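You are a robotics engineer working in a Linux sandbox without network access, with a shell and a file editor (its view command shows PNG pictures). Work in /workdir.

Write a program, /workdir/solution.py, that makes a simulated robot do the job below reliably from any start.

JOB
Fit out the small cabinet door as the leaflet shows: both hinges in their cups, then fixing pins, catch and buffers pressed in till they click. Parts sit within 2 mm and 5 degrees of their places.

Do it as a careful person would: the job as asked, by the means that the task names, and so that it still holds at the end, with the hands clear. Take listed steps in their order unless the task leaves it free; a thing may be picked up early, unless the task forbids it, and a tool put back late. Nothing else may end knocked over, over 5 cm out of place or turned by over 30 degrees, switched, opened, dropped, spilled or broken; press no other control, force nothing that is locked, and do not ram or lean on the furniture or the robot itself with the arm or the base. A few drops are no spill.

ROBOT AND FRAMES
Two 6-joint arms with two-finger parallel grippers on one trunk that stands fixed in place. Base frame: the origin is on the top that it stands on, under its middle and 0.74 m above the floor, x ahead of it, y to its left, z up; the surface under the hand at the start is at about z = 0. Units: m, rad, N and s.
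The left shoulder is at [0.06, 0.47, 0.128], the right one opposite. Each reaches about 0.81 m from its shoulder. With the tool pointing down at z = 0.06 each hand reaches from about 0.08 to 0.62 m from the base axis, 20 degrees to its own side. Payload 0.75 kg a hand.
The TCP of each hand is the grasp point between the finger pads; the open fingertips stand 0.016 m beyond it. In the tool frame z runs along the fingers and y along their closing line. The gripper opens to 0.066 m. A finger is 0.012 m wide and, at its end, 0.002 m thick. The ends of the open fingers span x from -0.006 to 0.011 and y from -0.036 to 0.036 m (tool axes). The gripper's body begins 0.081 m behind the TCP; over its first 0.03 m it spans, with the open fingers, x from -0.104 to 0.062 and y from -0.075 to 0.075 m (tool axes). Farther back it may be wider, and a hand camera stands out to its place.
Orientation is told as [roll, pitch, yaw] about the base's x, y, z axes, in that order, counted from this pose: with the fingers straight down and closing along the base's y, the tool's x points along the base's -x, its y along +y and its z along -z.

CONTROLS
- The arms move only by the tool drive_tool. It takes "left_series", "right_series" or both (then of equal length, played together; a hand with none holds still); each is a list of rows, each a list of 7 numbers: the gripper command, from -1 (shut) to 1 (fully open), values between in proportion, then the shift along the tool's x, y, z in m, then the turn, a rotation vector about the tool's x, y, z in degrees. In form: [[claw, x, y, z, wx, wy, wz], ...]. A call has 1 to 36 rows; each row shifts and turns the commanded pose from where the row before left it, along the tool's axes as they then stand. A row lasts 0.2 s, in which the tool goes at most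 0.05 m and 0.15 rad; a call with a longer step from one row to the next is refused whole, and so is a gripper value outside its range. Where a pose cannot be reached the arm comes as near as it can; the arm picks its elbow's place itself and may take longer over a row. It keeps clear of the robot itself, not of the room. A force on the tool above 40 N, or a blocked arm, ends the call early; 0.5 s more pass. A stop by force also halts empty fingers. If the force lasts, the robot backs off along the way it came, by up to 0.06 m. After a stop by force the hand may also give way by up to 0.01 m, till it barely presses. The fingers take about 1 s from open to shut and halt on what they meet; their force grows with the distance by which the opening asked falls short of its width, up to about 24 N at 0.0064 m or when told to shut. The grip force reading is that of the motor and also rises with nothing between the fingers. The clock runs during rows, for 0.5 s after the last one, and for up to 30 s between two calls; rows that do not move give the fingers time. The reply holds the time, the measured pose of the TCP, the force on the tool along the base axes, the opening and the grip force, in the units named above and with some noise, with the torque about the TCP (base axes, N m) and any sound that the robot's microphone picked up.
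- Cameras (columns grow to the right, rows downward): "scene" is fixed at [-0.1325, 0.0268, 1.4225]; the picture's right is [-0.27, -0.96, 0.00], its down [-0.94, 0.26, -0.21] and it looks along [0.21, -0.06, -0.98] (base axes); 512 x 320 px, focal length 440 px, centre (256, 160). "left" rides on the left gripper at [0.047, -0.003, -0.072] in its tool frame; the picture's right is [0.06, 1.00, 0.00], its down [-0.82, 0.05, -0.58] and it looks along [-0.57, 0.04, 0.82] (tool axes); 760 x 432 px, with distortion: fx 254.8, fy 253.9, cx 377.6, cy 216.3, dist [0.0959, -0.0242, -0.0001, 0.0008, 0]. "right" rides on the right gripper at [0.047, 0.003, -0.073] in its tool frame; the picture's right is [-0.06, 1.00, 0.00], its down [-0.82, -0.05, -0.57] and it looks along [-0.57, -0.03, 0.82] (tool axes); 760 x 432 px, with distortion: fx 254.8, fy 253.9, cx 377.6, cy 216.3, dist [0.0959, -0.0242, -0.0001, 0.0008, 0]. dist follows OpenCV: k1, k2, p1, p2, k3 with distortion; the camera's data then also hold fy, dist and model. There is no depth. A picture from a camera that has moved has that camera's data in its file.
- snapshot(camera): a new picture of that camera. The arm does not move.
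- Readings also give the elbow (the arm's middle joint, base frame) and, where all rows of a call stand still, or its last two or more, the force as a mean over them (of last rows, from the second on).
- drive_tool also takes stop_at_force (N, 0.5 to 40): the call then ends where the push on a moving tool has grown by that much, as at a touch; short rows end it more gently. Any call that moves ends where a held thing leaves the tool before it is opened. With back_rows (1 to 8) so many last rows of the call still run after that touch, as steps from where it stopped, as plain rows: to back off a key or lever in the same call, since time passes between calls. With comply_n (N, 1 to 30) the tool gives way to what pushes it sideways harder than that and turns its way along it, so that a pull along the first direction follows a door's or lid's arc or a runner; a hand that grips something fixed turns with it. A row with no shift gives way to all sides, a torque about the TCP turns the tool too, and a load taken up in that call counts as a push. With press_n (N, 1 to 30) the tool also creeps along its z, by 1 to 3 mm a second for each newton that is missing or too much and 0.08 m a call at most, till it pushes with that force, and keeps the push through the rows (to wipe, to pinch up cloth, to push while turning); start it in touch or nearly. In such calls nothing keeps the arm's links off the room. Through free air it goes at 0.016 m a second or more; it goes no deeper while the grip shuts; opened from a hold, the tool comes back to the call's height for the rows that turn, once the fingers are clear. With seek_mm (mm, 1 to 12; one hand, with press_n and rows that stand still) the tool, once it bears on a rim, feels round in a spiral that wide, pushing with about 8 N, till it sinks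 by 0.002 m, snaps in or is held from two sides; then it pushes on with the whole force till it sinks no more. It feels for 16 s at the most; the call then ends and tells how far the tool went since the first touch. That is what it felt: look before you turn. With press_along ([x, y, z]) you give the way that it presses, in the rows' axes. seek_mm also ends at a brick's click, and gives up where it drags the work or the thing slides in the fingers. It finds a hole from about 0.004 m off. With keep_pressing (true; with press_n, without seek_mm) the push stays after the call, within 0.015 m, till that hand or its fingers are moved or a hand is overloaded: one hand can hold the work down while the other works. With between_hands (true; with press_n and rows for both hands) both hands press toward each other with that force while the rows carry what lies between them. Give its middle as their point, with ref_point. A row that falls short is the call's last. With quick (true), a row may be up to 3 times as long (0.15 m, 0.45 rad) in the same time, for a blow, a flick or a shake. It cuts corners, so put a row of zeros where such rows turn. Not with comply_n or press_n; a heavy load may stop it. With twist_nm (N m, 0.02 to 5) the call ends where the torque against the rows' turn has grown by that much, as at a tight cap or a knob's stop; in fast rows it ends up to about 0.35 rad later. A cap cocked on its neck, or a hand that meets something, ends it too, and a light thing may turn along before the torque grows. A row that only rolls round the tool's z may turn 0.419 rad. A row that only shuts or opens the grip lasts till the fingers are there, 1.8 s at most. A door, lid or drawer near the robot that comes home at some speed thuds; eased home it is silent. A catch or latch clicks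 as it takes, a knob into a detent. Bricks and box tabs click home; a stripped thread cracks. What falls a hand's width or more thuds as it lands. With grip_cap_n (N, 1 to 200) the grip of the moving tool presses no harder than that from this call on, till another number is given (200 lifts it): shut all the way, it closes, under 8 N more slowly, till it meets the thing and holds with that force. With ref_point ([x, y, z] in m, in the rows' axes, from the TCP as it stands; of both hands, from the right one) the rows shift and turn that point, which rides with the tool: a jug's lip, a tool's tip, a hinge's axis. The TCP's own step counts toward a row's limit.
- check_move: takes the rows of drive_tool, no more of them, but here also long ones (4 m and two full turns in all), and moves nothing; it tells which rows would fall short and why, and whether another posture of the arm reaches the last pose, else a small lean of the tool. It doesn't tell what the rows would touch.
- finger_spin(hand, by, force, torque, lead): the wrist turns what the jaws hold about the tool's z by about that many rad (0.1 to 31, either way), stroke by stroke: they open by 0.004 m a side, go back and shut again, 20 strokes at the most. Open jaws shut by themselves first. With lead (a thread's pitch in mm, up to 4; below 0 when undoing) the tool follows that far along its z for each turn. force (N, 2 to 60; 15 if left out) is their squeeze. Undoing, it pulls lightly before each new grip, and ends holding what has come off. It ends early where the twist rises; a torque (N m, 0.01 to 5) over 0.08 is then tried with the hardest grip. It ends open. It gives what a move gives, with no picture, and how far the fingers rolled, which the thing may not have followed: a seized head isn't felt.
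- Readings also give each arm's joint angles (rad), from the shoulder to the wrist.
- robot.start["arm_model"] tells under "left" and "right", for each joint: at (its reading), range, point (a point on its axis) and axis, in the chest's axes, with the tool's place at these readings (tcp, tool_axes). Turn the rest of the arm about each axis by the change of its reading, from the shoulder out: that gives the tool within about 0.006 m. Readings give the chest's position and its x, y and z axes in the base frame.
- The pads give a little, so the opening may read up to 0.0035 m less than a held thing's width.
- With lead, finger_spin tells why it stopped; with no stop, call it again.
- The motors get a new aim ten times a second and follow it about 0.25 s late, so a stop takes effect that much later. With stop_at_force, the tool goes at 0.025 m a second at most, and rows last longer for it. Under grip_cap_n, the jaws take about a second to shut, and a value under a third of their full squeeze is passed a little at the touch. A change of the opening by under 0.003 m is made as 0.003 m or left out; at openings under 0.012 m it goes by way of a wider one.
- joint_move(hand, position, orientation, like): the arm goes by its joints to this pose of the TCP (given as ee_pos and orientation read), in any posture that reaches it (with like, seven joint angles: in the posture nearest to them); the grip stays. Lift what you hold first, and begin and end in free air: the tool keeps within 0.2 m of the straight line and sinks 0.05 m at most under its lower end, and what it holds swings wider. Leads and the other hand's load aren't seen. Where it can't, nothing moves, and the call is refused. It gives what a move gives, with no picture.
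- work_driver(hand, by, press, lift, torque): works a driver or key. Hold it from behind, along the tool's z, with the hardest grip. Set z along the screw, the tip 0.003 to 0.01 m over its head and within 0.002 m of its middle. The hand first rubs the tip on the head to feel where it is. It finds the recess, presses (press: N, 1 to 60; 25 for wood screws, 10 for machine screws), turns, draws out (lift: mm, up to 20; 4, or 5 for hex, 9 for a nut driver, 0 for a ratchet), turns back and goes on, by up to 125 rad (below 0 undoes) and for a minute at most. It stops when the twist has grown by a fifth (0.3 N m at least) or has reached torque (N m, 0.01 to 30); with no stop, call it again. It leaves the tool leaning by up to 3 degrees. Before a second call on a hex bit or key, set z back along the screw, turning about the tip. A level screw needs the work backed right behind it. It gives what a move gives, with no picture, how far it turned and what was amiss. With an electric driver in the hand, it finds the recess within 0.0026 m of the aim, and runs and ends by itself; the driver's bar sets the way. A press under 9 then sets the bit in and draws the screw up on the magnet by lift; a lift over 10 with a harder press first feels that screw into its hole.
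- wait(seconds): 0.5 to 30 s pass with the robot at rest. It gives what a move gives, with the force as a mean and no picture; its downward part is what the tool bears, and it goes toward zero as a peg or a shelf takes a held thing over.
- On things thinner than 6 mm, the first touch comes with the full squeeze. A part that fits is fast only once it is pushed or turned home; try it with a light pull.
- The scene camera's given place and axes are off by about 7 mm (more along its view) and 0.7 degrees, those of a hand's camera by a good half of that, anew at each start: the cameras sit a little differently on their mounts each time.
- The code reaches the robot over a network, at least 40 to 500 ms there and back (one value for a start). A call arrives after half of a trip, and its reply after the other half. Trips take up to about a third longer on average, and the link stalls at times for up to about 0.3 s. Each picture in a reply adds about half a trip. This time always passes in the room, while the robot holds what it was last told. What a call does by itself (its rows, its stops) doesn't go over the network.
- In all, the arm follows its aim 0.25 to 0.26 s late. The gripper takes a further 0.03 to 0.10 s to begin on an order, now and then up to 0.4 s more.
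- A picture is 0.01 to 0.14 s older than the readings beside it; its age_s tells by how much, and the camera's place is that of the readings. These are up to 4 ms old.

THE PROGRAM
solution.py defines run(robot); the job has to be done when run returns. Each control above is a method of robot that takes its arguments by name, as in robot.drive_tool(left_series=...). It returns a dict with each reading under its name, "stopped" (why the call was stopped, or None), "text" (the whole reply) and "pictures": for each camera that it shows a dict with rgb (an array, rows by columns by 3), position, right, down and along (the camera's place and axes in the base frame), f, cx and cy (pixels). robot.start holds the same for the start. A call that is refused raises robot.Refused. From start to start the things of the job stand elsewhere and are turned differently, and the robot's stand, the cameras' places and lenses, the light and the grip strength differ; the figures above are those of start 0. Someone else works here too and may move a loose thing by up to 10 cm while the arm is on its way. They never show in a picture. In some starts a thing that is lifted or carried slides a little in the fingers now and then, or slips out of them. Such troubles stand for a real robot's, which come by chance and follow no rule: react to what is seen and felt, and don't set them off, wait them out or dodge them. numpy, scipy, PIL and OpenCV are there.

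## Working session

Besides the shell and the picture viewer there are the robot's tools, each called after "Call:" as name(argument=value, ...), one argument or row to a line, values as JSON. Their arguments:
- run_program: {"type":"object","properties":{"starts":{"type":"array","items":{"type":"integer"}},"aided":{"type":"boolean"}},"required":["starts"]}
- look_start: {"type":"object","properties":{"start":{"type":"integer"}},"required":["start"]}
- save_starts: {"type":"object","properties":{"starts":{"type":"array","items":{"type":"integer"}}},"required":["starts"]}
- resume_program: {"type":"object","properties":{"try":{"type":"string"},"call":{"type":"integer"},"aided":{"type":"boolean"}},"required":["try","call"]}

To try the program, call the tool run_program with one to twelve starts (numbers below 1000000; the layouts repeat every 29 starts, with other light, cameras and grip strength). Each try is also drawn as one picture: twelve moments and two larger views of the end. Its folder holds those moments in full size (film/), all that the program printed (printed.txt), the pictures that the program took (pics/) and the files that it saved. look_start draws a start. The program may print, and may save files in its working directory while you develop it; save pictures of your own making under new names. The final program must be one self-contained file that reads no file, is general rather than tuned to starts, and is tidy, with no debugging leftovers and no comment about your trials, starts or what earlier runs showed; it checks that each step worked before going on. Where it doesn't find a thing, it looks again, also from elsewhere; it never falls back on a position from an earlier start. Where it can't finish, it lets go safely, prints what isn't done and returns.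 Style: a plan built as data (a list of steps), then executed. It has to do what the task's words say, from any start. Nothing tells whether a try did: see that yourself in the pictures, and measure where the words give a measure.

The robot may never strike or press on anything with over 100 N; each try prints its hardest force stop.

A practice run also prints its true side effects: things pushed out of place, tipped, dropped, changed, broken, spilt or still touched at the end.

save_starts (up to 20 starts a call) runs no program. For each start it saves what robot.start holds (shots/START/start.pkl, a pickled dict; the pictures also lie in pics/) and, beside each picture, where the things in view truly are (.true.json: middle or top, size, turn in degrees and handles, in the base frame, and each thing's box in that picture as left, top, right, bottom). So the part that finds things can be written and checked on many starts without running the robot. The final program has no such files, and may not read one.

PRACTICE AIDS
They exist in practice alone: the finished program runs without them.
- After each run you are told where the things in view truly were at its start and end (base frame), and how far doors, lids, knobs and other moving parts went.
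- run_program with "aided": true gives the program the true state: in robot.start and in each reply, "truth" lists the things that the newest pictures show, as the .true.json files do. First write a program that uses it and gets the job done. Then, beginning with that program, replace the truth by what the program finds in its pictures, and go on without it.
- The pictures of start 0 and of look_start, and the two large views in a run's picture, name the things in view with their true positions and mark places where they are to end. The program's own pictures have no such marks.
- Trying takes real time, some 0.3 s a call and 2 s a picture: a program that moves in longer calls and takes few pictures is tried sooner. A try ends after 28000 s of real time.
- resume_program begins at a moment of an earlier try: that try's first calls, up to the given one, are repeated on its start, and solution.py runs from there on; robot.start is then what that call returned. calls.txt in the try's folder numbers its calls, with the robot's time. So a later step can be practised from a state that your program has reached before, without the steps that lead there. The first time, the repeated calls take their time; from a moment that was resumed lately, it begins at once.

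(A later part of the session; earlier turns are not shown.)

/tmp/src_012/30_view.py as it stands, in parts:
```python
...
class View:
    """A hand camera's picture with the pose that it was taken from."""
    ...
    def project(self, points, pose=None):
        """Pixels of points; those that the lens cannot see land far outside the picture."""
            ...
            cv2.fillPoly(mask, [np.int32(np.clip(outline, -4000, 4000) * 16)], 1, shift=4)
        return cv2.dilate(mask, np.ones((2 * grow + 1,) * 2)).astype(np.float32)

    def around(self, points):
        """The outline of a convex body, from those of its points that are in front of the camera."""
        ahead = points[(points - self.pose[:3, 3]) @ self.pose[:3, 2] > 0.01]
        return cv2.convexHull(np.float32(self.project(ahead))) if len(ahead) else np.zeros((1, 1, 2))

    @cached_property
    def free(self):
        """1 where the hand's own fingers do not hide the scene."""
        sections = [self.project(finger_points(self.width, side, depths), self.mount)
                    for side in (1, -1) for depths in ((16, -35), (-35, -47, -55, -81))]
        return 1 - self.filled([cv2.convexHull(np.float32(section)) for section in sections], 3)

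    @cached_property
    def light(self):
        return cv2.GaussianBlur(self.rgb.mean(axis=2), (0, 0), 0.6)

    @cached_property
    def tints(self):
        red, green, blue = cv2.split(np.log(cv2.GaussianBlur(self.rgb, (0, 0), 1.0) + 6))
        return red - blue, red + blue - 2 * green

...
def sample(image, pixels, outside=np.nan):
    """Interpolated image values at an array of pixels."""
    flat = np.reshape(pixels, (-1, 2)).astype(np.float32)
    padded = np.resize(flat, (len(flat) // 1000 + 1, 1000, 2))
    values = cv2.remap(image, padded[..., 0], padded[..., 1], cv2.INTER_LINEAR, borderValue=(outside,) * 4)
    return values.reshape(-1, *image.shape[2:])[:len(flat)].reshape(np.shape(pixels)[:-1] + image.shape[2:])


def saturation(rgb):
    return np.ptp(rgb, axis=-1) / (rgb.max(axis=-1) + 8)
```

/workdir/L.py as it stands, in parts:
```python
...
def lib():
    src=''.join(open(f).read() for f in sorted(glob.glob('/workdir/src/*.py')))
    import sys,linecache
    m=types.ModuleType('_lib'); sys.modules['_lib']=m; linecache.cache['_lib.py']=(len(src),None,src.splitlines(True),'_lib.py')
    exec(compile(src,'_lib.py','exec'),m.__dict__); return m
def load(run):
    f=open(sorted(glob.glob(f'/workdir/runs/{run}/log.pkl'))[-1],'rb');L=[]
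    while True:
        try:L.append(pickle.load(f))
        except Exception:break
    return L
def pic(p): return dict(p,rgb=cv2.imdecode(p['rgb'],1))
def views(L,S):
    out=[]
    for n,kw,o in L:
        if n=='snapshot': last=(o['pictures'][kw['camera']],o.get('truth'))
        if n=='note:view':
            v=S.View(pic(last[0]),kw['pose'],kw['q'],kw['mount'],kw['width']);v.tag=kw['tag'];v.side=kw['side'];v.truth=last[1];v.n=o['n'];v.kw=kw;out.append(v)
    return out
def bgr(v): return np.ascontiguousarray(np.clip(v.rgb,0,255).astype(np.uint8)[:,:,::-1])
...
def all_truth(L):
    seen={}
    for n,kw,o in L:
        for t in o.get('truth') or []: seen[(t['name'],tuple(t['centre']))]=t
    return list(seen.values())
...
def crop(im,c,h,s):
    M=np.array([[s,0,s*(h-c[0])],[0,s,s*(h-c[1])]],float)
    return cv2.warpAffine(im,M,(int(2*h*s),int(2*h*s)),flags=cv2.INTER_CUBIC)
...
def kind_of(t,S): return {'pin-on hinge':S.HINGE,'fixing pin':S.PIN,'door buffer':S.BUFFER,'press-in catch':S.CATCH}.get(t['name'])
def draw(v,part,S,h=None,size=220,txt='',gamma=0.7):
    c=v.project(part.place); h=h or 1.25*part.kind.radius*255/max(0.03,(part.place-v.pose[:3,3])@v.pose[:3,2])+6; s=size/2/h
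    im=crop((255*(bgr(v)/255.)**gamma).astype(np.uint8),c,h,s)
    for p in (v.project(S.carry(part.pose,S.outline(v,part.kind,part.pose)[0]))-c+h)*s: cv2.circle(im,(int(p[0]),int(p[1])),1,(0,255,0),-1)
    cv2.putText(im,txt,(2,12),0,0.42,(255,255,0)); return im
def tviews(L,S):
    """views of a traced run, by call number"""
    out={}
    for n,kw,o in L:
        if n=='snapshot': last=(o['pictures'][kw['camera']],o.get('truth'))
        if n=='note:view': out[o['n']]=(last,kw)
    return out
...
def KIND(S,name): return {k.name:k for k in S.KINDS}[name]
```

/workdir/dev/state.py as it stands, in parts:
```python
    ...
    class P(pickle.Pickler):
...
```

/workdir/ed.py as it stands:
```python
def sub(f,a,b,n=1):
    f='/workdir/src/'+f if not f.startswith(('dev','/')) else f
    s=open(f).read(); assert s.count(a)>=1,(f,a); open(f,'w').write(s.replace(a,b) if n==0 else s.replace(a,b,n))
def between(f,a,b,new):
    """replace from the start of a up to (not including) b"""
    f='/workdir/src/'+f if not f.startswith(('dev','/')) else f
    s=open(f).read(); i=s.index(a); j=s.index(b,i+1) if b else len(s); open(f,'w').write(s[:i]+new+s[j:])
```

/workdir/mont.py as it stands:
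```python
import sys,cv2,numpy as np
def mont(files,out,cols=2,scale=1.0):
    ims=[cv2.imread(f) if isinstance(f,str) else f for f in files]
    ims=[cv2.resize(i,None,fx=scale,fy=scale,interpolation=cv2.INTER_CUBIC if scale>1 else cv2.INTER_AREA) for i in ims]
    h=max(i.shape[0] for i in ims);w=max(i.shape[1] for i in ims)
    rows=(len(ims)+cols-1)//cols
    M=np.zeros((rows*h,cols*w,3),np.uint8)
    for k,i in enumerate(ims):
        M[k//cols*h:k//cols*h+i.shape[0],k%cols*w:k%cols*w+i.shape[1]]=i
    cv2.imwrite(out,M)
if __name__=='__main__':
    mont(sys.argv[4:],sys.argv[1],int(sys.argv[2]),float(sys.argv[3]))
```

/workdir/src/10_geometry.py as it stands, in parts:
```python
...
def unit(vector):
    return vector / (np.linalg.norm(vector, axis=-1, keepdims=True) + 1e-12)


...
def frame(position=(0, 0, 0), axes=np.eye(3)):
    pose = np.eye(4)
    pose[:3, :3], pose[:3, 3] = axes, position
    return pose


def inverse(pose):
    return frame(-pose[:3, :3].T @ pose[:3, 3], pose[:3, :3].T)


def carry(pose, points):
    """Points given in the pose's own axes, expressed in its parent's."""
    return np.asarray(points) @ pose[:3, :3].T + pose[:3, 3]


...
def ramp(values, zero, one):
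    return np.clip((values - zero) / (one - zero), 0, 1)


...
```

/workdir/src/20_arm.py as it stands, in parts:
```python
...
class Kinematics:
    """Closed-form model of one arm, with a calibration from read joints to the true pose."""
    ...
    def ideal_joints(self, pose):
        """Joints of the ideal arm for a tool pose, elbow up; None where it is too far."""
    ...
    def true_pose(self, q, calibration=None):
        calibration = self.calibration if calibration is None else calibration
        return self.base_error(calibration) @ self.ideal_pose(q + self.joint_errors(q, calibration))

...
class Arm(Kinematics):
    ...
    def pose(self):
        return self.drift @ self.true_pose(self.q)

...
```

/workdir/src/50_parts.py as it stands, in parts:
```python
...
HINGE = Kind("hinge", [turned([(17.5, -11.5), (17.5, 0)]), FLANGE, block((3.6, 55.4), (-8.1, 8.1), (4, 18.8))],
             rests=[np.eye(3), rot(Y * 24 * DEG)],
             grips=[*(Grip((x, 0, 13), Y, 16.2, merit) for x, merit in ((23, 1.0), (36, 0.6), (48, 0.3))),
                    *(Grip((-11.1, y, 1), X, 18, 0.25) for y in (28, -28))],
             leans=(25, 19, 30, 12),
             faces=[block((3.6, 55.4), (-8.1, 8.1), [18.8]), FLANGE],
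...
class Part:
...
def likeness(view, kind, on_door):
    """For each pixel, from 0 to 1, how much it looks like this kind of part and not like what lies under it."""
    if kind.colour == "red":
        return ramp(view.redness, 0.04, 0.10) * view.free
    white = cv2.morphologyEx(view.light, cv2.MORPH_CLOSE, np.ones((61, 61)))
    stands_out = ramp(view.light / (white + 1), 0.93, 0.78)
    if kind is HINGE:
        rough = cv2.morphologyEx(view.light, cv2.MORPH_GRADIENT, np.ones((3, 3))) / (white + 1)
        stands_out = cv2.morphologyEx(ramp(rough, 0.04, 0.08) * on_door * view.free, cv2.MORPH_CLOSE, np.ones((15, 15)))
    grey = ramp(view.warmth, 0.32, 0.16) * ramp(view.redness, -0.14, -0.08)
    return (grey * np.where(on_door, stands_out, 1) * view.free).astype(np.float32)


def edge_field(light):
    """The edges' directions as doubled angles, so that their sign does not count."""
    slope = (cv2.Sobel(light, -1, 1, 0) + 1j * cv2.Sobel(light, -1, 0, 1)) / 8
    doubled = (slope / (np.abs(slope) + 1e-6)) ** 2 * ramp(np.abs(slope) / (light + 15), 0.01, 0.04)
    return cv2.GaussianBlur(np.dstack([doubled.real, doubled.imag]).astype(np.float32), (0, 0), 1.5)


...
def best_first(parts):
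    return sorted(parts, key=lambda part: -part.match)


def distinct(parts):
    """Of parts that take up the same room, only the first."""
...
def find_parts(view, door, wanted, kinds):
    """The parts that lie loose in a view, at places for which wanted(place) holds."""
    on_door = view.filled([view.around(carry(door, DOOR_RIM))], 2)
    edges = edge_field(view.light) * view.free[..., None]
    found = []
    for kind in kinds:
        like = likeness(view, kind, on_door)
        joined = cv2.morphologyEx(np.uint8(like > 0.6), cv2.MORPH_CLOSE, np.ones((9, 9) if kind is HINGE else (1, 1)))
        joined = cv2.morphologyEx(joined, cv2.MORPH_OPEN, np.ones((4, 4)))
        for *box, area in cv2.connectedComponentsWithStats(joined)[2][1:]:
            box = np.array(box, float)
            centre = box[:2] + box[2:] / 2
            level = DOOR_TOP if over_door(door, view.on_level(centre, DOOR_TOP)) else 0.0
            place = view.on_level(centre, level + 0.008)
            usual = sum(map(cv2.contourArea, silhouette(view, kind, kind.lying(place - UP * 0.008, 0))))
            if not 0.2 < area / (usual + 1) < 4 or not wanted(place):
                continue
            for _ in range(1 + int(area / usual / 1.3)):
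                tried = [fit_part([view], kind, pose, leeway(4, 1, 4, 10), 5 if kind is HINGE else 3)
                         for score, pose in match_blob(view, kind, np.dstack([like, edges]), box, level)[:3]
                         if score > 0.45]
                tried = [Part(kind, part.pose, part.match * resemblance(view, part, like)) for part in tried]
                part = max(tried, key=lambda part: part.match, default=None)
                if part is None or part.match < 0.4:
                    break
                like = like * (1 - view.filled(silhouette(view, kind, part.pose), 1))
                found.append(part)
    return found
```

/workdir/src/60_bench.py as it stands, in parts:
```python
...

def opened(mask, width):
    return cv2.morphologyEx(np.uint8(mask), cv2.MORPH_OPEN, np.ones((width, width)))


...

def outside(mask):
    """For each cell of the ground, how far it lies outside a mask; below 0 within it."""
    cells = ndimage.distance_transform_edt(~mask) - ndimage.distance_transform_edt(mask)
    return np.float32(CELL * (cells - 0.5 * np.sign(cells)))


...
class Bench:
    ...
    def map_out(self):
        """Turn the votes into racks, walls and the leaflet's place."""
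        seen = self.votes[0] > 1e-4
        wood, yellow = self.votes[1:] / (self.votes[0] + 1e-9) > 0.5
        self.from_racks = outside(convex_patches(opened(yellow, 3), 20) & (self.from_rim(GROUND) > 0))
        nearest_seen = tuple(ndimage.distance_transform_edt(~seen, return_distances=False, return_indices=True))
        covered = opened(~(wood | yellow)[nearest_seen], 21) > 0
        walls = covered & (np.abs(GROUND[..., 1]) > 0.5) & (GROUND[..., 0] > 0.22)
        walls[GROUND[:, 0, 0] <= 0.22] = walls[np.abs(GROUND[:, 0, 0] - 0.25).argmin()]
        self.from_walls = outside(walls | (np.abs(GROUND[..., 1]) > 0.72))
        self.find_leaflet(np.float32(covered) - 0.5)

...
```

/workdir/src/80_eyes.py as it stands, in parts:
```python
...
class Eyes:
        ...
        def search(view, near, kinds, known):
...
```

View /workdir/v/m.png

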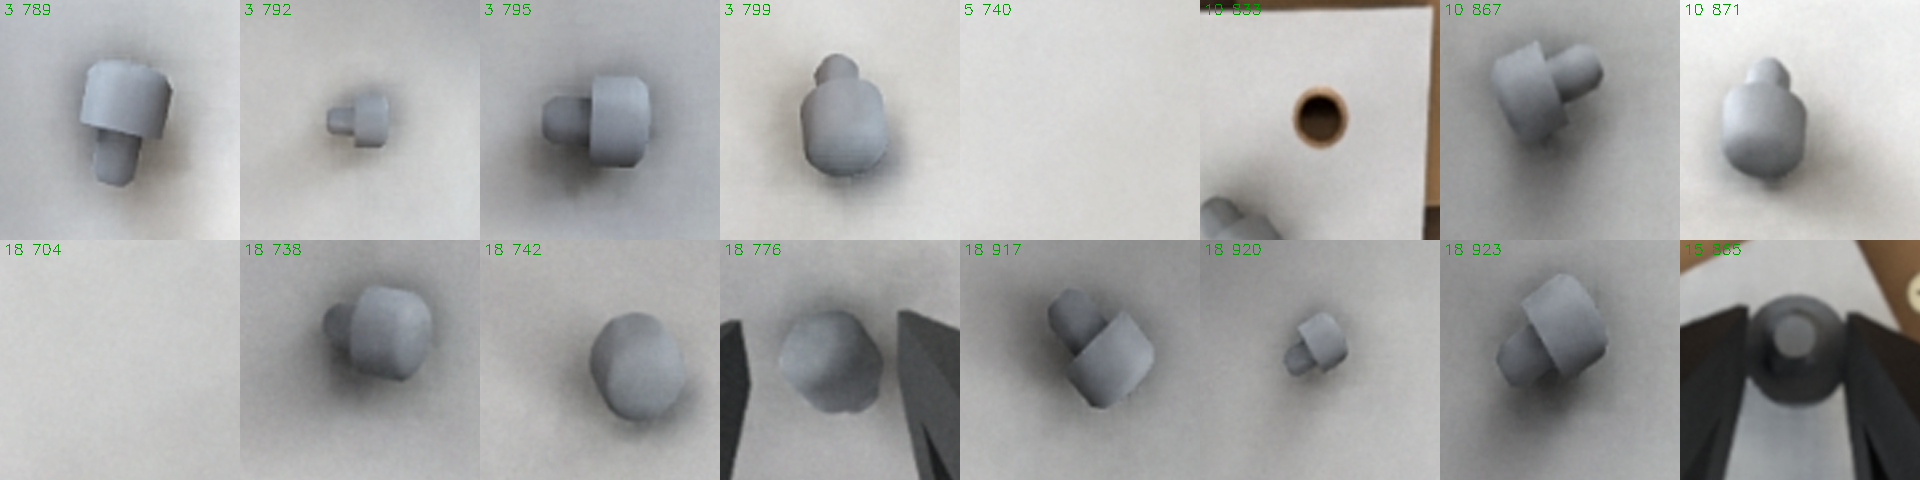

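```bash
cd /workdir && grep -h "drive" runs/015_*/trace.txt | grep -oE "\[('|\").*" | sed -E 's/[0-9.]+/N/g' | cut -c1-110 | sort | uniq -c | sort -rn | head; cat an21.py; python3 - <<'E'
import re,glob,numpy as np
for f in sorted(glob.glob('/workdir/runs/015_*/trace.txt')):
    L=open(f).read().split('\n'); out=[]
    for a,b in zip(L,L[1:]):
        if 'look_in_hand' in b and ' fit ' in a:
            m=re.search(r'fit (\w+)@.* m([\d.]+) .*moved \[(.*?)\] \[(.*?)\]',a); d=np.array(m[3].split(),float); r=np.array(m[4].split(','),float)
            if float(m[2])<0.42 or np.linalg.norm(d)>2.8 or np.linalg.norm(r)>6: out.append(f"{a.split()[0]}:{m[1]} m{m[2]} d{np.linalg.norm(d):.1f} r{np.linalg.norm(r):.0f}")
    print(f.split('/')[-2],'; '.join(out))
E
```

```text
     56 ['heard: snap']
      7 ["right hand out of reach, approached as far as the arm can: row N (row N: the arm would meet the robot's body
"""in-hand estimates against the truth: first prior, first fit, last fit"""
from L import *
import sys
S=lib()
for run in sys.argv[1:]:
    L=load(run); TV=tviews(L,S); d=[t for t in all_truth(L) if t['name']=='small cabinet door'][0]['centre']
    groups=[]; last=-99
    for n,kw,o in L:
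        if n=='note:fit' and 'look_in_hand' in kw['tag'] and 'insert' in kw['tag']:
            if o['n']-last>20: groups.append([])
            groups[-1].append(kw); last=o['n']
    for g in groups:
        out=[]
        for kw,key in ((g[0],'before'),(g[0],'after'),(g[-1],'after')):
            (p,truth),v=TV[kw['views'][0]]; k=KIND(S,kw['kind']); pose=S.inverse(v['door'])@kw[key]; c=S.carry(pose,k.middle)
            if c[0]*0+abs(v['door'][0,0])<0.9: continue
            ts=[(np.array(t['centre'])-[d[0],d[1],0.018],t['tilt']) for t in truth or [] if kind_of(t,S) is k]
            t=min(ts,key=lambda t:np.linalg.norm(t[0]-c),default=None)
            out.append(f"{((c-t[0])*1000).round(1)} t{np.degrees(np.arccos(pose[2,2])):.0f}/{t[1]}" if t and np.linalg.norm(t[0]-c)<0.01 else '-')
        T=v['pose']@S.inverse(v['mount'])
        print(run[-7:],g[0]['views'][0],g[0]['kind'],len(g),f"t{np.degrees(np.arccos(-T[2,2])):.0f} az{S.bearing(-T[:3,0])/S.DEG:.0f}",' | '.join(out))
015_start0 
015_start10 375:pin m0.19 d1.0 r1; 382:pin m0.26 d1.0 r1; 448:pin m0.30 d0.9 r0; 455:pin m0.25 d1.0 r1; 463:pin m0.32 d0.7 r0; 469:pin m0.32 d0.7 r0; 480:pin m0.22 d1.0 r1; 486:pin m0.32 d0.7 r0; 553:pin m0.32 d1.1 r1; 561:pin m0.28 d1.0 r0; 630:pin m0.28 d0.9 r1; 638:pin m0.29 d0.9 r0; 778:buffer m0.32 d1.2 r1; 852:buffer m0.41 d0.6 r1; 918:buffer m0.40 d0.6 r0; 921:buffer m0.39 d0.6 r0; 961:buffer m0.40 d0.5 r1
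015_start11 221:hinge m0.25 d2.9 r2; 324:pin m0.27 d0.8 r1; 329:pin m0.31 d0.3 r0; 408:pin m0.25 d1.0 r1; 413:pin m0.28 d0.7 r1; 493:pin m0.38 d0.8 r1; 502:pin m0.38 d0.8 r1; 513:pin m0.40 d1.3 r2; 519:pin m0.40 d1.3 r2
015_start13 347:pin m0.40 d0.4 r0; 447:pin m0.39 d0.6 r0; 606:pin m0.32 d1.0 r2; 615:pin m0.28 d1.0 r2
015_start15 202:hinge m0.32 d1.0 r1; 315:pin m0.25 d1.1 r2; 324:pin m0.30 d0.7 r1; 393:pin m0.38 d0.8 r0; 396:pin m0.36 d0.7 r0; 468:pin m0.31 d1.1 r1; 471:pin m0.33 d0.8 r1; 537:pin m0.30 d0.9 r0; 541:pin m0.38 d1.2 r1; 552:pin m0.34 d1.4 r2; 561:pin m0.38 d1.0 r0; 572:pin m0.25 d1.0 r0; 575:pin m0.32 d1.0 r0; 793:buffer m0.37 d2.4 r3; 798:buffer m0.39 d3.2 r5; 804:buffer m0.44 d3.2 r5; 806:buffer m0.42 d3.3 r5; 813:buffer m0.40 d3.4 r5; 822:buffer m0.37 d2.9 r6; 826:buffer m0.32 d3.1 r5; 834:buffer m0.35 d2.9 r6; 837:buffer m0.37 d2.8 r4; 846:buffer m0.40 d2.9 r5; 857:buffer m0.47 d3.1 r5; 865:buffer m0.47 d3.2 r5; 879:buffer m0.43 d5.0 r4; 906:buffer m0.22 d1.7 r1; 908:buffer m0.38 d1.7 r1
015_start18 339:pin m0.29 d0.5 r1; 347:pin m0.29 d0.6 r1; 418:pin m0.30 d0.5 r1; 427:pin m0.30 d0.5 r1; 494:pin m0.34 d0.9 r0; 502:pin m0.34 d0.9 r0; 506:pin m0.39 d0.8 r1; 513:pin m0.39 d0.9 r1; 523:pin m0.39 d0.8 r1; 529:pin m0.39 d0.8 r1; 589:pin m0.30 d0.5 r0; 596:pin m0.32 d0.3 r1; 804:buffer m0.40 d2.2 r1; 808:buffer m0.40 d2.2 r1; 819:buffer m0.38 d2.2 r1; 828:buffer m0.35 d2.1 r1; 835:buffer m0.40 d2.2 r1; 844:buffer m0.38 d2.2 r1; 860:buffer m0.40 d2.1 r1; 1009:buffer m0.41 d0.7 r1; 1012:buffer m0.41 d0.7 r1
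015_start2 344:pin m0.33 d1.0 r0; 348:pin m0.33 d0.9 r0
015_start3 324:hinge m0.33 d0.8 r2; 332:hinge m0.28 d0.8 r2; 408:pin m0.27 d3.7 r1; 410:pin m0.20 d3.8 r1; 419:pin m0.27 d3.7 r1; 428:pin m0.27 d3.7 r1; 497:pin m0.26 d0.6 r1; 501:pin m0.24 d0.6 r1; 512:pin m0.26 d0.4 r0; 515:pin m0.27 d0.5 r1; 585:pin m0.23 d1.3 r1; 588:pin m0.23 d1.1 r1; 666:pin m0.40 d1.8 r0; 669:pin m0.35 d2.1 r0; 849:buffer m0.09 d1.4 r0; 858:buffer m0.22 d1.2 r1; 954:buffer m0.39 d1.2 r0; 1052:buffer m0.41 d0.5 r0; 1056:buffer m0.36 d0.5 r0
015_start5 391:pin m0.40 d1.1 r1; 464:pin m0.28 d0.5 r1; 470:pin m0.28 d0.5 r1; 555:pin m0.30 d0.6 r1; 564:pin m0.25 d0.6 r1; 633:pin m0.32 d0.5 r1; 640:pin m0.28 d0.6 r0; 787:buffer m0.38 d0.9 r0; 792:buffer m0.38 d0.9 r0; 843:buffer m0.38 d1.1 r0; 866:buffer m0.38 d0.6 r0; 875:buffer m0.38 d0.5 r0
015_start6 342:pin m0.33 d0.8 r1; 346:pin m0.33 d0.6 r1; 422:pin m0.40 d0.5 r1; 495:pin m0.29 d0.7 r1; 504:pin m0.29 d0.7 r1; 582:pin m0.32 d1.9 r1; 589:pin m0.32 d1.8 r1; 741:buffer m0.40 d0.5 r0; 746:buffer m0.40 d0.5 r0; 817:buffer m0.34 d0.9 r0; 820:buffer m0.34 d0.9 r0
015_start7 
015_start9 212:hinge m0.28 d1.5 r0; 312:pin m0.30 d1.0 r0; 318:pin m0.27 d1.1 r1; 329:pin m0.31 d1.3 r1; 334:pin m0.33 d1.3 r1; 384:pin m0.30 d0.9 r1; 406:pin m0.34 d0.7 r0; 408:pin m0.26 d0.9 r1; 491:pin m0.29 d0.6 r1; 496:pin m0.29 d0.3 r0; 562:pin m0.39 d1.1 r0; 695:buffer m0.00 d0.8 r1; 726:buffer m0.37 d0.6 r0; 730:buffer m0.38 d0.6 r1; 795:buffer m0.35 d1.6 r0; 800:buffer m0.35 d1.6 r0; 806:buffer m0.35 d1.9 r0; 810:buffer m0.35 d1.9 r1; 813:buffer m0.35 d2.1 r2; 818:buffer m0.35 d2.1 r2; 822:buffer m0.37 d2.6 r2; 827:buffer m0.37 d2.6 r2
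```

```bash
cd /workdir && cat > an24.py <<'E'
"""true place of the held part in the tool's axes, for each carry: looks for slides"""
from L import *
import sys
from scipy.spatial.transform import Rotation
S=lib()
for run in sorted(glob.glob('runs/'+sys.argv[1])):
    run=run[5:]; L=load(run); b=[kw for n,kw,o in L if n=='note:bench']
    if not b: continue
    d=[t for t in all_truth(L) if t['name']=='small cabinet door'][0]['centre']; W=b[0]['door']@S.inverse(S.frame([d[0],d[1],.018]))
    L=[e for e in L if not e[0].startswith('note:')]; K={}
    for s,c in zip(('left','right'),b[0]['cal']): K[s]=S.Kinematics(L[0][2],s); K[s].calibration=c
    track={'left':[],'right':[]}; out=[]
    for i,(n,kw,o) in enumerate(L):
        if n!='drive_tool': continue
        s=list(kw)[0][:-7]; w=o[s+'_grip_width']; shut=kw[s+'_series'][-1][0]==-1
        if shut and w>0.003 and o[s+'_grip_force']>5:
            T=K[s].true_pose(K[s].ideal_joints(S.frame(o[s+'_ee_pos'],Rotation.from_euler('xyz',o[s+'_orientation']).as_matrix()@np.diag([-1,1,-1]))))
            c=[(S.carry(S.inverse(T)@W,np.array(t['centre'])),t['name']) for t in o.get('truth') or [] if kind_of(t,S)]
            c=min(c,key=lambda e:np.linalg.norm(e[0]),default=None)
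            if c and np.linalg.norm(c[0])<0.05: track[s].append((i,c[0]*1000,c[1],w))
        elif track[s]:
            t=track[s]; track[s]=[]; P=np.array([e[1] for e in t]); j=np.linalg.norm(np.diff(P,axis=0),axis=1)
            if len(j) and np.linalg.norm(P-P[0],axis=1).max()>3: out.append(f"{t[0][2][-6:]} {t[0][0]}->{t[j.argmax()+1][0]} {np.diff(P,axis=0)[j.argmax()].round()} all{(P[-1]-P[0]).round()}")
    print(run,'; '.join(out))
E
python3 an24.py '015_*'
```

```text
015_start10  hinge 215->218 [-1. -2.  2.] all[-0. -2.  1.]; buffer 774->777 [0. 3. 1.] all[ 1.  3. -0.]
015_start11 ng pin 489->492 [-1. -1. -0.] all[-3. -1. -1.]
015_start13 
015_start15  hinge 122->125 [-1.  3. -0.] all[-1.  3. -1.];  hinge 198->201 [ 2.  3. -1.] all[ 1.  3. -1.]; ng pin 286->289 [-1.  3. -1.] all[-1.  3. -1.]; ng pin 362->365 [-3. -0. -1.] all[-2. -1. -1.]; ng pin 441->444 [-2.  1. -1.] all[-3.  1. -1.]; ng pin 464->467 [-2. -3.  1.] all[-1. -4. -0.]; ng pin 507->510 [ 1.  4. -0.] all[ 1.  4. -1.]; buffer 789->878 [-0.  3.  0.] all[ 0.  0. -1.]
015_start18 ng pin 490->493 [-3. -0. -0.] all[-2. -1. -0.]; buffer 1005->1008 [-2. -1.  1.] all[-3. -1.  0.]
015_start2 ng pin 340->343 [-0. -3. -1.] all[-0. -3. -2.]
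015_start3  hinge 273->321 [ 1. -0. -1.] all[ 1.  1. -2.]; ng pin 560->563 [ 3. -1. -1.] all[ 3. -1. -1.];  catch 704->707 [-1. -3. -1.] all[-1. -3. -0.]; buffer 776->779 [-2. -0. -1.] all[-3.  0. -1.]; buffer 816->819 [ 0.  2. -1.] all[ 0.  2. -3.]; buffer 845->848 [-1.  3. -0.] all[-1.  2. -1.]; buffer 942->945 [1. 1. 1.] all[1. 2. 0.]
015_start5 
015_start6 buffer 785->788 [-2. -1.  0.] all[-3. -1.  0.]
015_start7 
015_start9 
```

```bash
cd /workdir && cat > an25.py <<'E'
"""collects the views without a held part, with the true middles in the program's frame"""
from L import *
S=lib(); out=[]
for run in sorted(glob.glob('runs/015_*')):
    run=run[5:]; L=load(run); TV=tviews(L,S)
    if not TV: continue
    d=[t for t in all_truth(L) if t['name']=='small cabinet door'][0]['centre']
    for n,((p,truth),kw) in TV.items():
        if kw['held'] or not any(t in kw['tag'] for t in('inspect','measure','survey','check')): continue
        W=kw['door']@S.inverse(S.frame([d[0],d[1],.018]))
        T=[(kind_of(t,S).name,S.carry(W,np.array(t['centre'])),t['tilt']) for t in truth or [] if kind_of(t,S)]
        out.append(dict(run=run[9:],n=n,p=p,kw=kw,T=T))
pickle.dump(out,open('v/views.pkl','wb')); print(len(out))
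E
python3 an25.py; cat > an26.py <<'E'
from L import *
import sys
S=lib(); D=pickle.load(open('v/views.pkl','rb'))
def mk(e):
    kw=e['kw']; return S.View(pic(e['p']),kw['pose'],kw['q'],kw['mount'],kw['width'],kw['white'])
def ondoor(e,kind):
    return [t for t in e['T'] if t[0]==kind and np.all(np.abs(S.carry(S.inverse(e['kw']['door']),t[1])[:2])<[.06,.1])]
if __name__=='__main__':
    ims=[]
    sel=[e for e in D if ondoor(e,'buffer') and 'survey' not in e['kw']['tag']][::3][:12]
    for e in sel:
        v=mk(e); c=v.project(ondoor(e,'buffer')[0][1]); l=np.log(v.light+15)
        g=lambda a:(cv2.Sobel(a,-1,1,0)+1j*cv2.Sobel(a,-1,0,1))/8
        sharp=np.abs(g(cv2.GaussianBlur(l,(0,0),0.7)-cv2.GaussianBlur(l,(0,0),2.5)))
        print(e['run'],e['n'],np.percentile(sharp[int(c[1])-40:int(c[1])+40,int(c[0])-40:int(c[0])+40],[50,75,99]).round(4)*1000,end='; ')
        ims+=[crop(bgr(v),c,40,3),crop(np.dstack([np.uint8(np.clip(sharp/0.02*255,0,255))]*3),c,40,3)]
    mont(ims,'v/m.png',8)
E
python3 an26.py
```

```text
679
10 761 [ 2.2  5.  57.2]; 10 864 [ 2.1  3.3 58.4]; 10 877 [ 2.1  8.6 88.4]; 10 947 [ 2.9  5.5 62.1]; 15 776 [ 2.7  4.6 56.5]; 18 738 [ 3.6  6.3 44.3]; 18 773 [ 3.2  5.4 49. ]; 18 917 [ 3.4  6.2 78.2]; 18 990 [ 2.9  5.3 58.9]; 3 795 [ 2.9  6.4 73.4]; 3 832 [  2.5   6.6 153.9]; 5 774 [ 2.5  4.6 65.9]; 
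```

View /workdir/v/m.png

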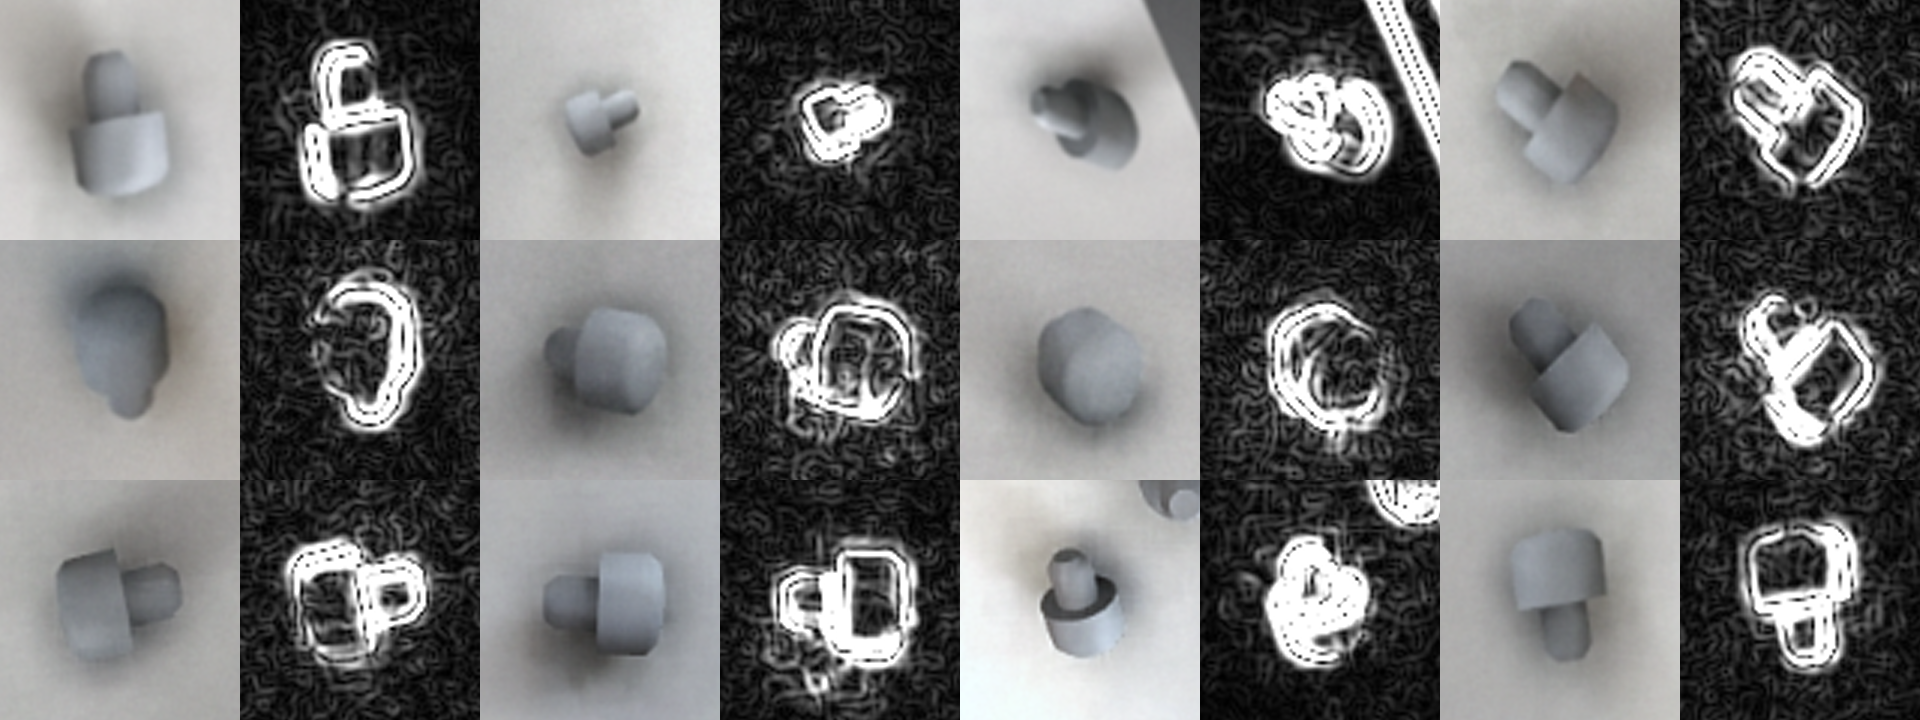

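```bash
cd /workdir && cp -r src /tmp/src_015 && cat > an27.py <<'E'
"""detector on the close views of parts on the door"""
from an26 import *
import copy
def search(e,kinds):
    v=mk(e); kw=e['kw']
    bodies=[b for k,p in kw['fitted'] for b in S.Part(KIND(S,k),p).bodies]
    v.free=v.free*(1-v.filled([v.around(b) for b in bodies],2))
    return v,S.distinct(S.best_first(S.find_parts(v,kw['door'],lambda p:np.all(np.abs(S.carry(S.inverse(kw['door']),p)[:2])<S.DOOR_HALF) and S.unit(p-v.pose[:3,3])[2]<-0.55,kinds)))
if __name__=='__main__':
    kind=sys.argv[1]; ims=[]; res=[]; ph=[]
    for e in D:
        if 'survey' in e['kw']['tag'] or np.abs(S.carry(S.inverse(e['kw']['door']),e['kw']['pose'][:3,3])[1])>0.2: continue
        T=ondoor(e,kind)
        if not T and len(sys.argv)<3: continue
        v,F=search(e,[S.CATCH,S.BUFFER,S.PIN] if kind!='hinge' else [S.HINGE])
        for f in F:
            if not any(np.linalg.norm(t[1]-f.place)<(0.008 if t[0]!='hinge' else 0.05) and t[0] in(f.kind.name,'hinge') for t in e['T']): ph.append(f"{e['run']}:{e['n']} {f.kind.name} {f.match:.2f}")
        for t in T:
            c=v.project(t[1])
            if not S.sample(v.free,c[None],0)[0] or S.unit(t[1]-v.pose[:3,3])[2]>-0.6: continue
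            f=min((f for f in F if f.kind.name==kind),key=lambda f:np.linalg.norm(f.place-t[1]),default=None)
            ok=f and np.linalg.norm(f.place-t[1])<0.008
            res.append((f.match,np.linalg.norm(f.place-t[1])*1000) if ok else (0,9))
            ims.append((res[-1][0],draw(v,f,S,size=160,txt=f"{e['run']}:{e['n']} {f.match:.2f} {res[-1][1]:.1f}") if ok else crop(bgr(v),c,32,2.5)))
    r=np.array(res); print(len(r),'missed',(r[:,0]==0).sum(),'match',np.percentile(r[:,0],[10,25,50]),'off>2mm',((r[:,1]>2)&(r[:,0]>0)).sum(),'phantoms',ph)
    mont([i for _,i in sorted(ims,key=lambda e:e[0])][:36],'v/m.png',12)
E
python3 an27.py buffer; python3 - <<'E'
from ed import *
sub('30_view.py','''    @cached_property
    def tints(self):''','''    @cached_property
    def crispness(self):
        """High on the edges of things, low on soft shadows."""
        shade = np.log(self.light + 15)
        return np.abs(slopes(cv2.GaussianBlur(shade, (0, 0), 0.7) - cv2.GaussianBlur(shade, (0, 0), 2.5)))

    @cached_property
    def tints(self):''')
sub('30_view.py','''def saturation(rgb):''','''def slopes(image):
    """An image's gradient, as complex numbers."""
    return (cv2.Sobel(image, -1, 1, 0) + 1j * cv2.Sobel(image, -1, 0, 1)) / 8


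def morphed(image, operation, width):
    return cv2.morphologyEx(np.float32(image), operation, np.ones((width, width)))


def convex_patches(mask, smallest):
    """A mask with its small patches left out and the others filled to their convex outlines."""
    filled = np.zeros(mask.shape, np.uint8)
    for contour in cv2.findContours(np.uint8(mask), cv2.RETR_EXTERNAL, cv2.CHAIN_APPROX_SIMPLE)[0]:
        if cv2.contourArea(contour) >= smallest:
            cv2.fillPoly(filled, [cv2.convexHull(contour)], 1)
    return filled > 0


def saturation(rgb):''')
between('60_bench.py','def opened(mask','def outside(mask','')
sub('60_bench.py','convex_patches(opened(yellow, 3), 20)','convex_patches(morphed(yellow, cv2.MORPH_OPEN, 3), 20)')
sub('60_bench.py','opened(~(wood | yellow)[nearest_seen], 21) > 0','morphed(~(wood | yellow)[nearest_seen], cv2.MORPH_OPEN, 21) > 0')
between('50_parts.py','    white = cv2.morphologyEx(view.light','    grey = ramp(view.warmth','''    white = morphed(view.light, cv2.MORPH_CLOSE, 61) + 1
    if kind.colour == "black":
        stands_out = ramp(view.light / white, 0.93, 0.78)
    elif kind is HINGE:
        rough = ramp(morphed(view.light, cv2.MORPH_GRADIENT, 3) / white, 0.04, 0.08)
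        stands_out = morphed(rough * on_door * view.free, cv2.MORPH_CLOSE, 15)
    else:
        crisp = (view.crispness > 0.02) * morphed(on_door * view.free, cv2.MORPH_ERODE, 13)
        stands_out = morphed(convex_patches(morphed(crisp, cv2.MORPH_CLOSE, 3), 40), cv2.MORPH_ERODE, 7)
''')
sub('50_parts.py','slope = (cv2.Sobel(light, -1, 1, 0) + 1j * cv2.Sobel(light, -1, 0, 1)) / 8','slope = slopes(light)')
sub('50_parts.py','edges = edge_field(view.light) * view.free[..., None]','edges = edge_field(view.light) * (view.free * ramp(view.crispness, 0.004, 0.014))[..., None]')
sub('50_parts.py','''        joined = cv2.morphologyEx(np.uint8(like > 0.6), cv2.MORPH_CLOSE, np.ones((9, 9) if kind is HINGE else (1, 1)))
        joined = cv2.morphologyEx(joined, cv2.MORPH_OPEN, np.ones((4, 4)))
        for *box, area in cv2.connectedComponentsWithStats(joined)[2][1:]:''','''        joined = morphed(morphed(like > 0.6, cv2.MORPH_CLOSE, 9 if kind is HINGE else 1), cv2.MORPH_OPEN, 4)
        for *box, area in cv2.connectedComponentsWithStats(np.uint8(joined))[2][1:]:''')
E
cat ed.py; python3 an27.py buffer
```

```text
44 missed 5 match [0.12 0.48 0.58] off>2mm 13 phantoms []
def sub(f,a,b,n=1):
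    f='/workdir/src/'+f if not f.startswith(('dev','/')) else f
    s=open(f).read(); assert s.count(a)>=1,(f,a); open(f,'w').write(s.replace(a,b) if n==0 else s.replace(a,b,n))
def between(f,a,b,new):
    """replace from the start of a up to (not including) b"""
    f='/workdir/src/'+f if not f.startswith(('dev','/')) else f
    s=open(f).read(); i=s.index(a); j=s.index(b,i+1) if b else len(s); open(f,'w').write(s[:i]+new+s[j:])
44 missed 15 match [0.   0.   0.65] off>2mm 2 phantoms []
```

View /workdir/v/m.png

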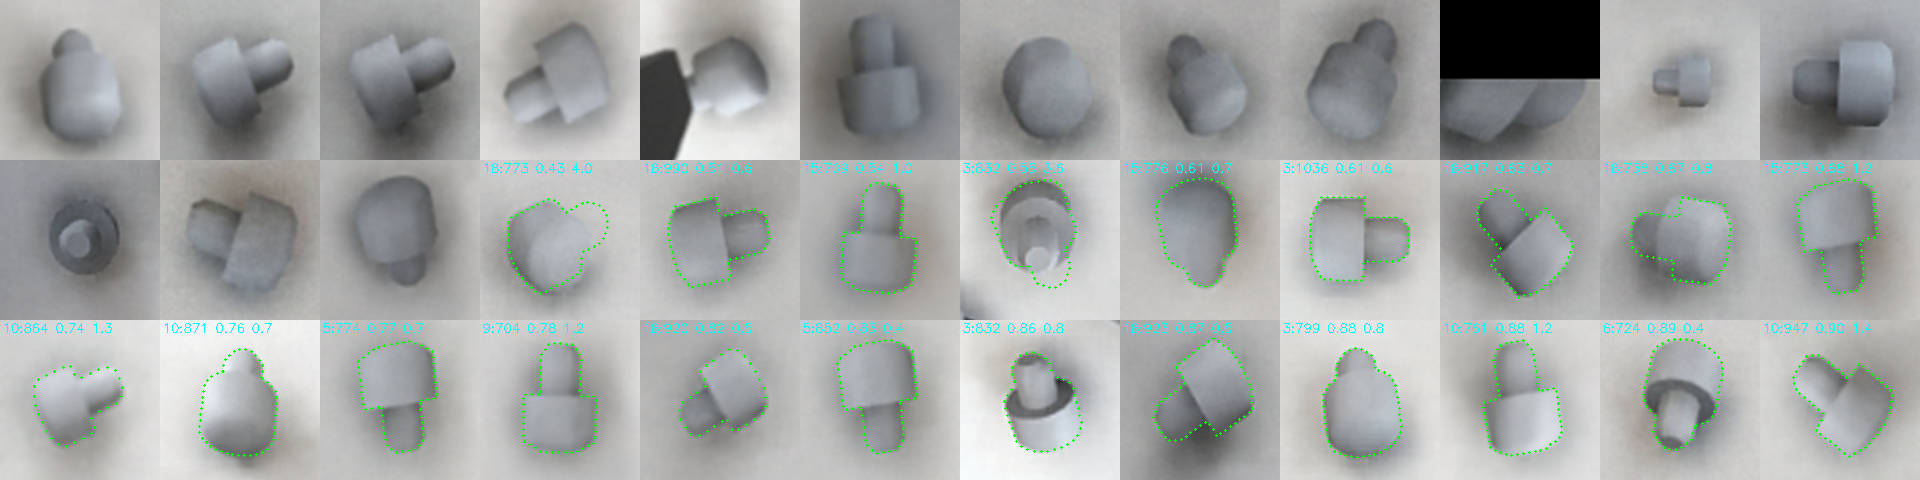

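```bash
cd /workdir && cat > a_tmp.py <<'E'
from an27 import *
ims=[]
for e in D:
    if 'survey' in e['kw']['tag'] or np.abs(S.carry(S.inverse(e['kw']['door']),e['kw']['pose'][:3,3])[1])>0.2: continue
    T=ondoor(e,'buffer')
    if not T: continue
    v,F=search(e,[S.BUFFER])
    if F or len(ims)>=6: continue
    on=v.filled([v.around(S.carry(e['kw']['door'],S.DOOR_RIM))],2)
    like=S.likeness(v,S.BUFFER,on); im=bgr(v); im[...,2]=np.maximum(im[...,2]*(1-like),like*255); im[v.crispness>0.02]=(0,255,0); ims.append(cv2.resize(im,None,fx=.8,fy=.8))
mont(ims,'v/m.png',3)
E
python3 a_tmp.py
```

```text
(no output)
```

View /workdir/v/m.png

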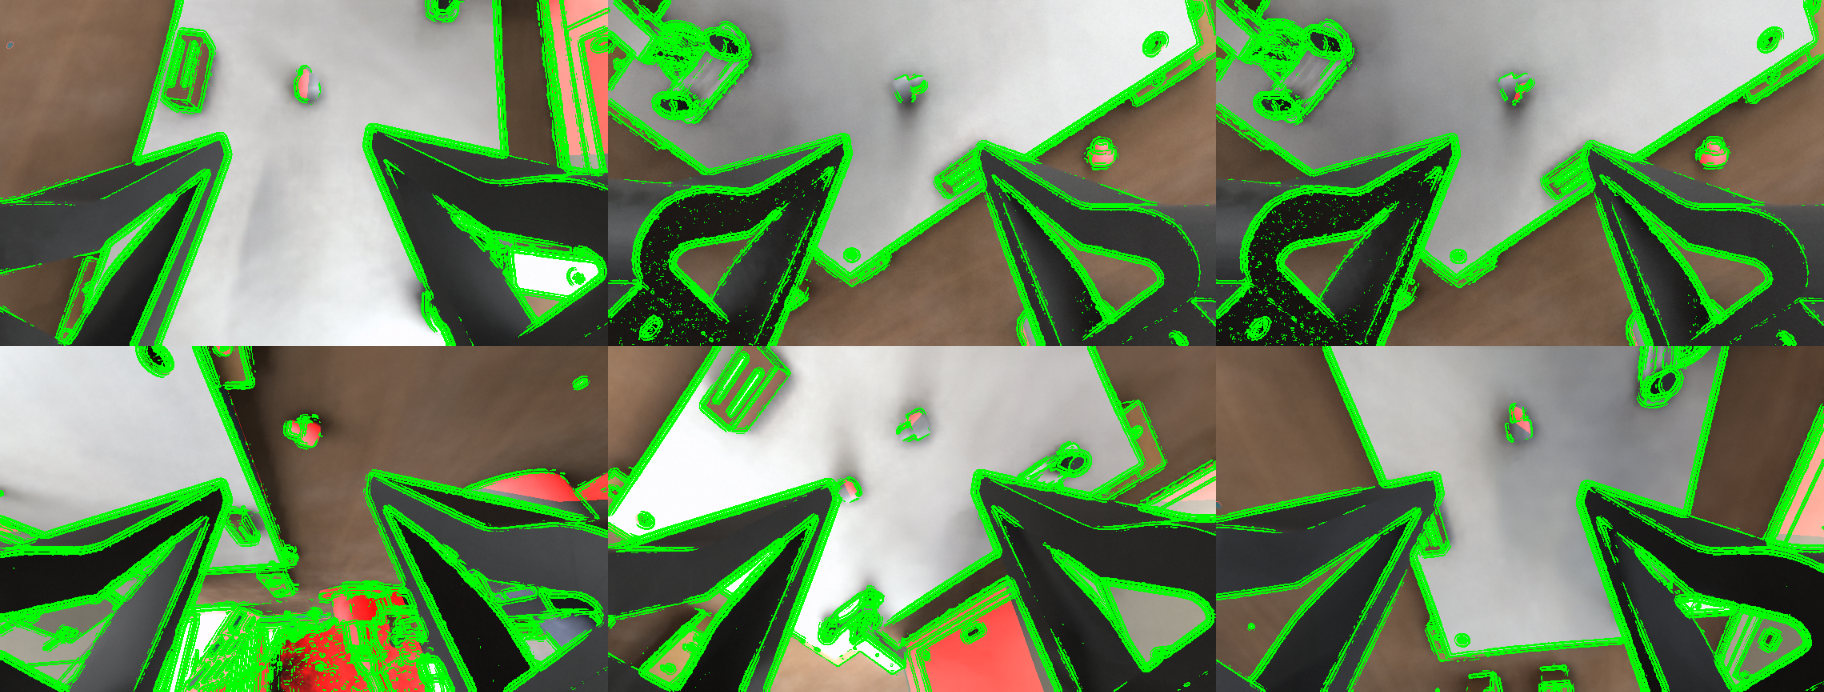

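```bash
cd /workdir && python3 - <<'E'
from ed import *
sub('50_parts.py','''        crisp = (view.crispness > 0.02) * morphed(on_door * view.free, cv2.MORPH_ERODE, 13)
        stands_out = morphed(convex_patches(morphed(crisp, cv2.MORPH_CLOSE, 3), 40), cv2.MORPH_ERODE, 7)
''','''        crisp = convex_patches((view.crispness > 0.018) * morphed(on_door * view.free, cv2.MORPH_ERODE, 13), 8)
        stands_out = morphed(convex_patches(morphed(crisp, cv2.MORPH_DILATE, 15), 0), cv2.MORPH_ERODE, 19)
''')
E
python3 an27.py buffer
```

```text
44 missed 2 match [0.55 0.75 0.87] off>2mm 4 phantoms []
```

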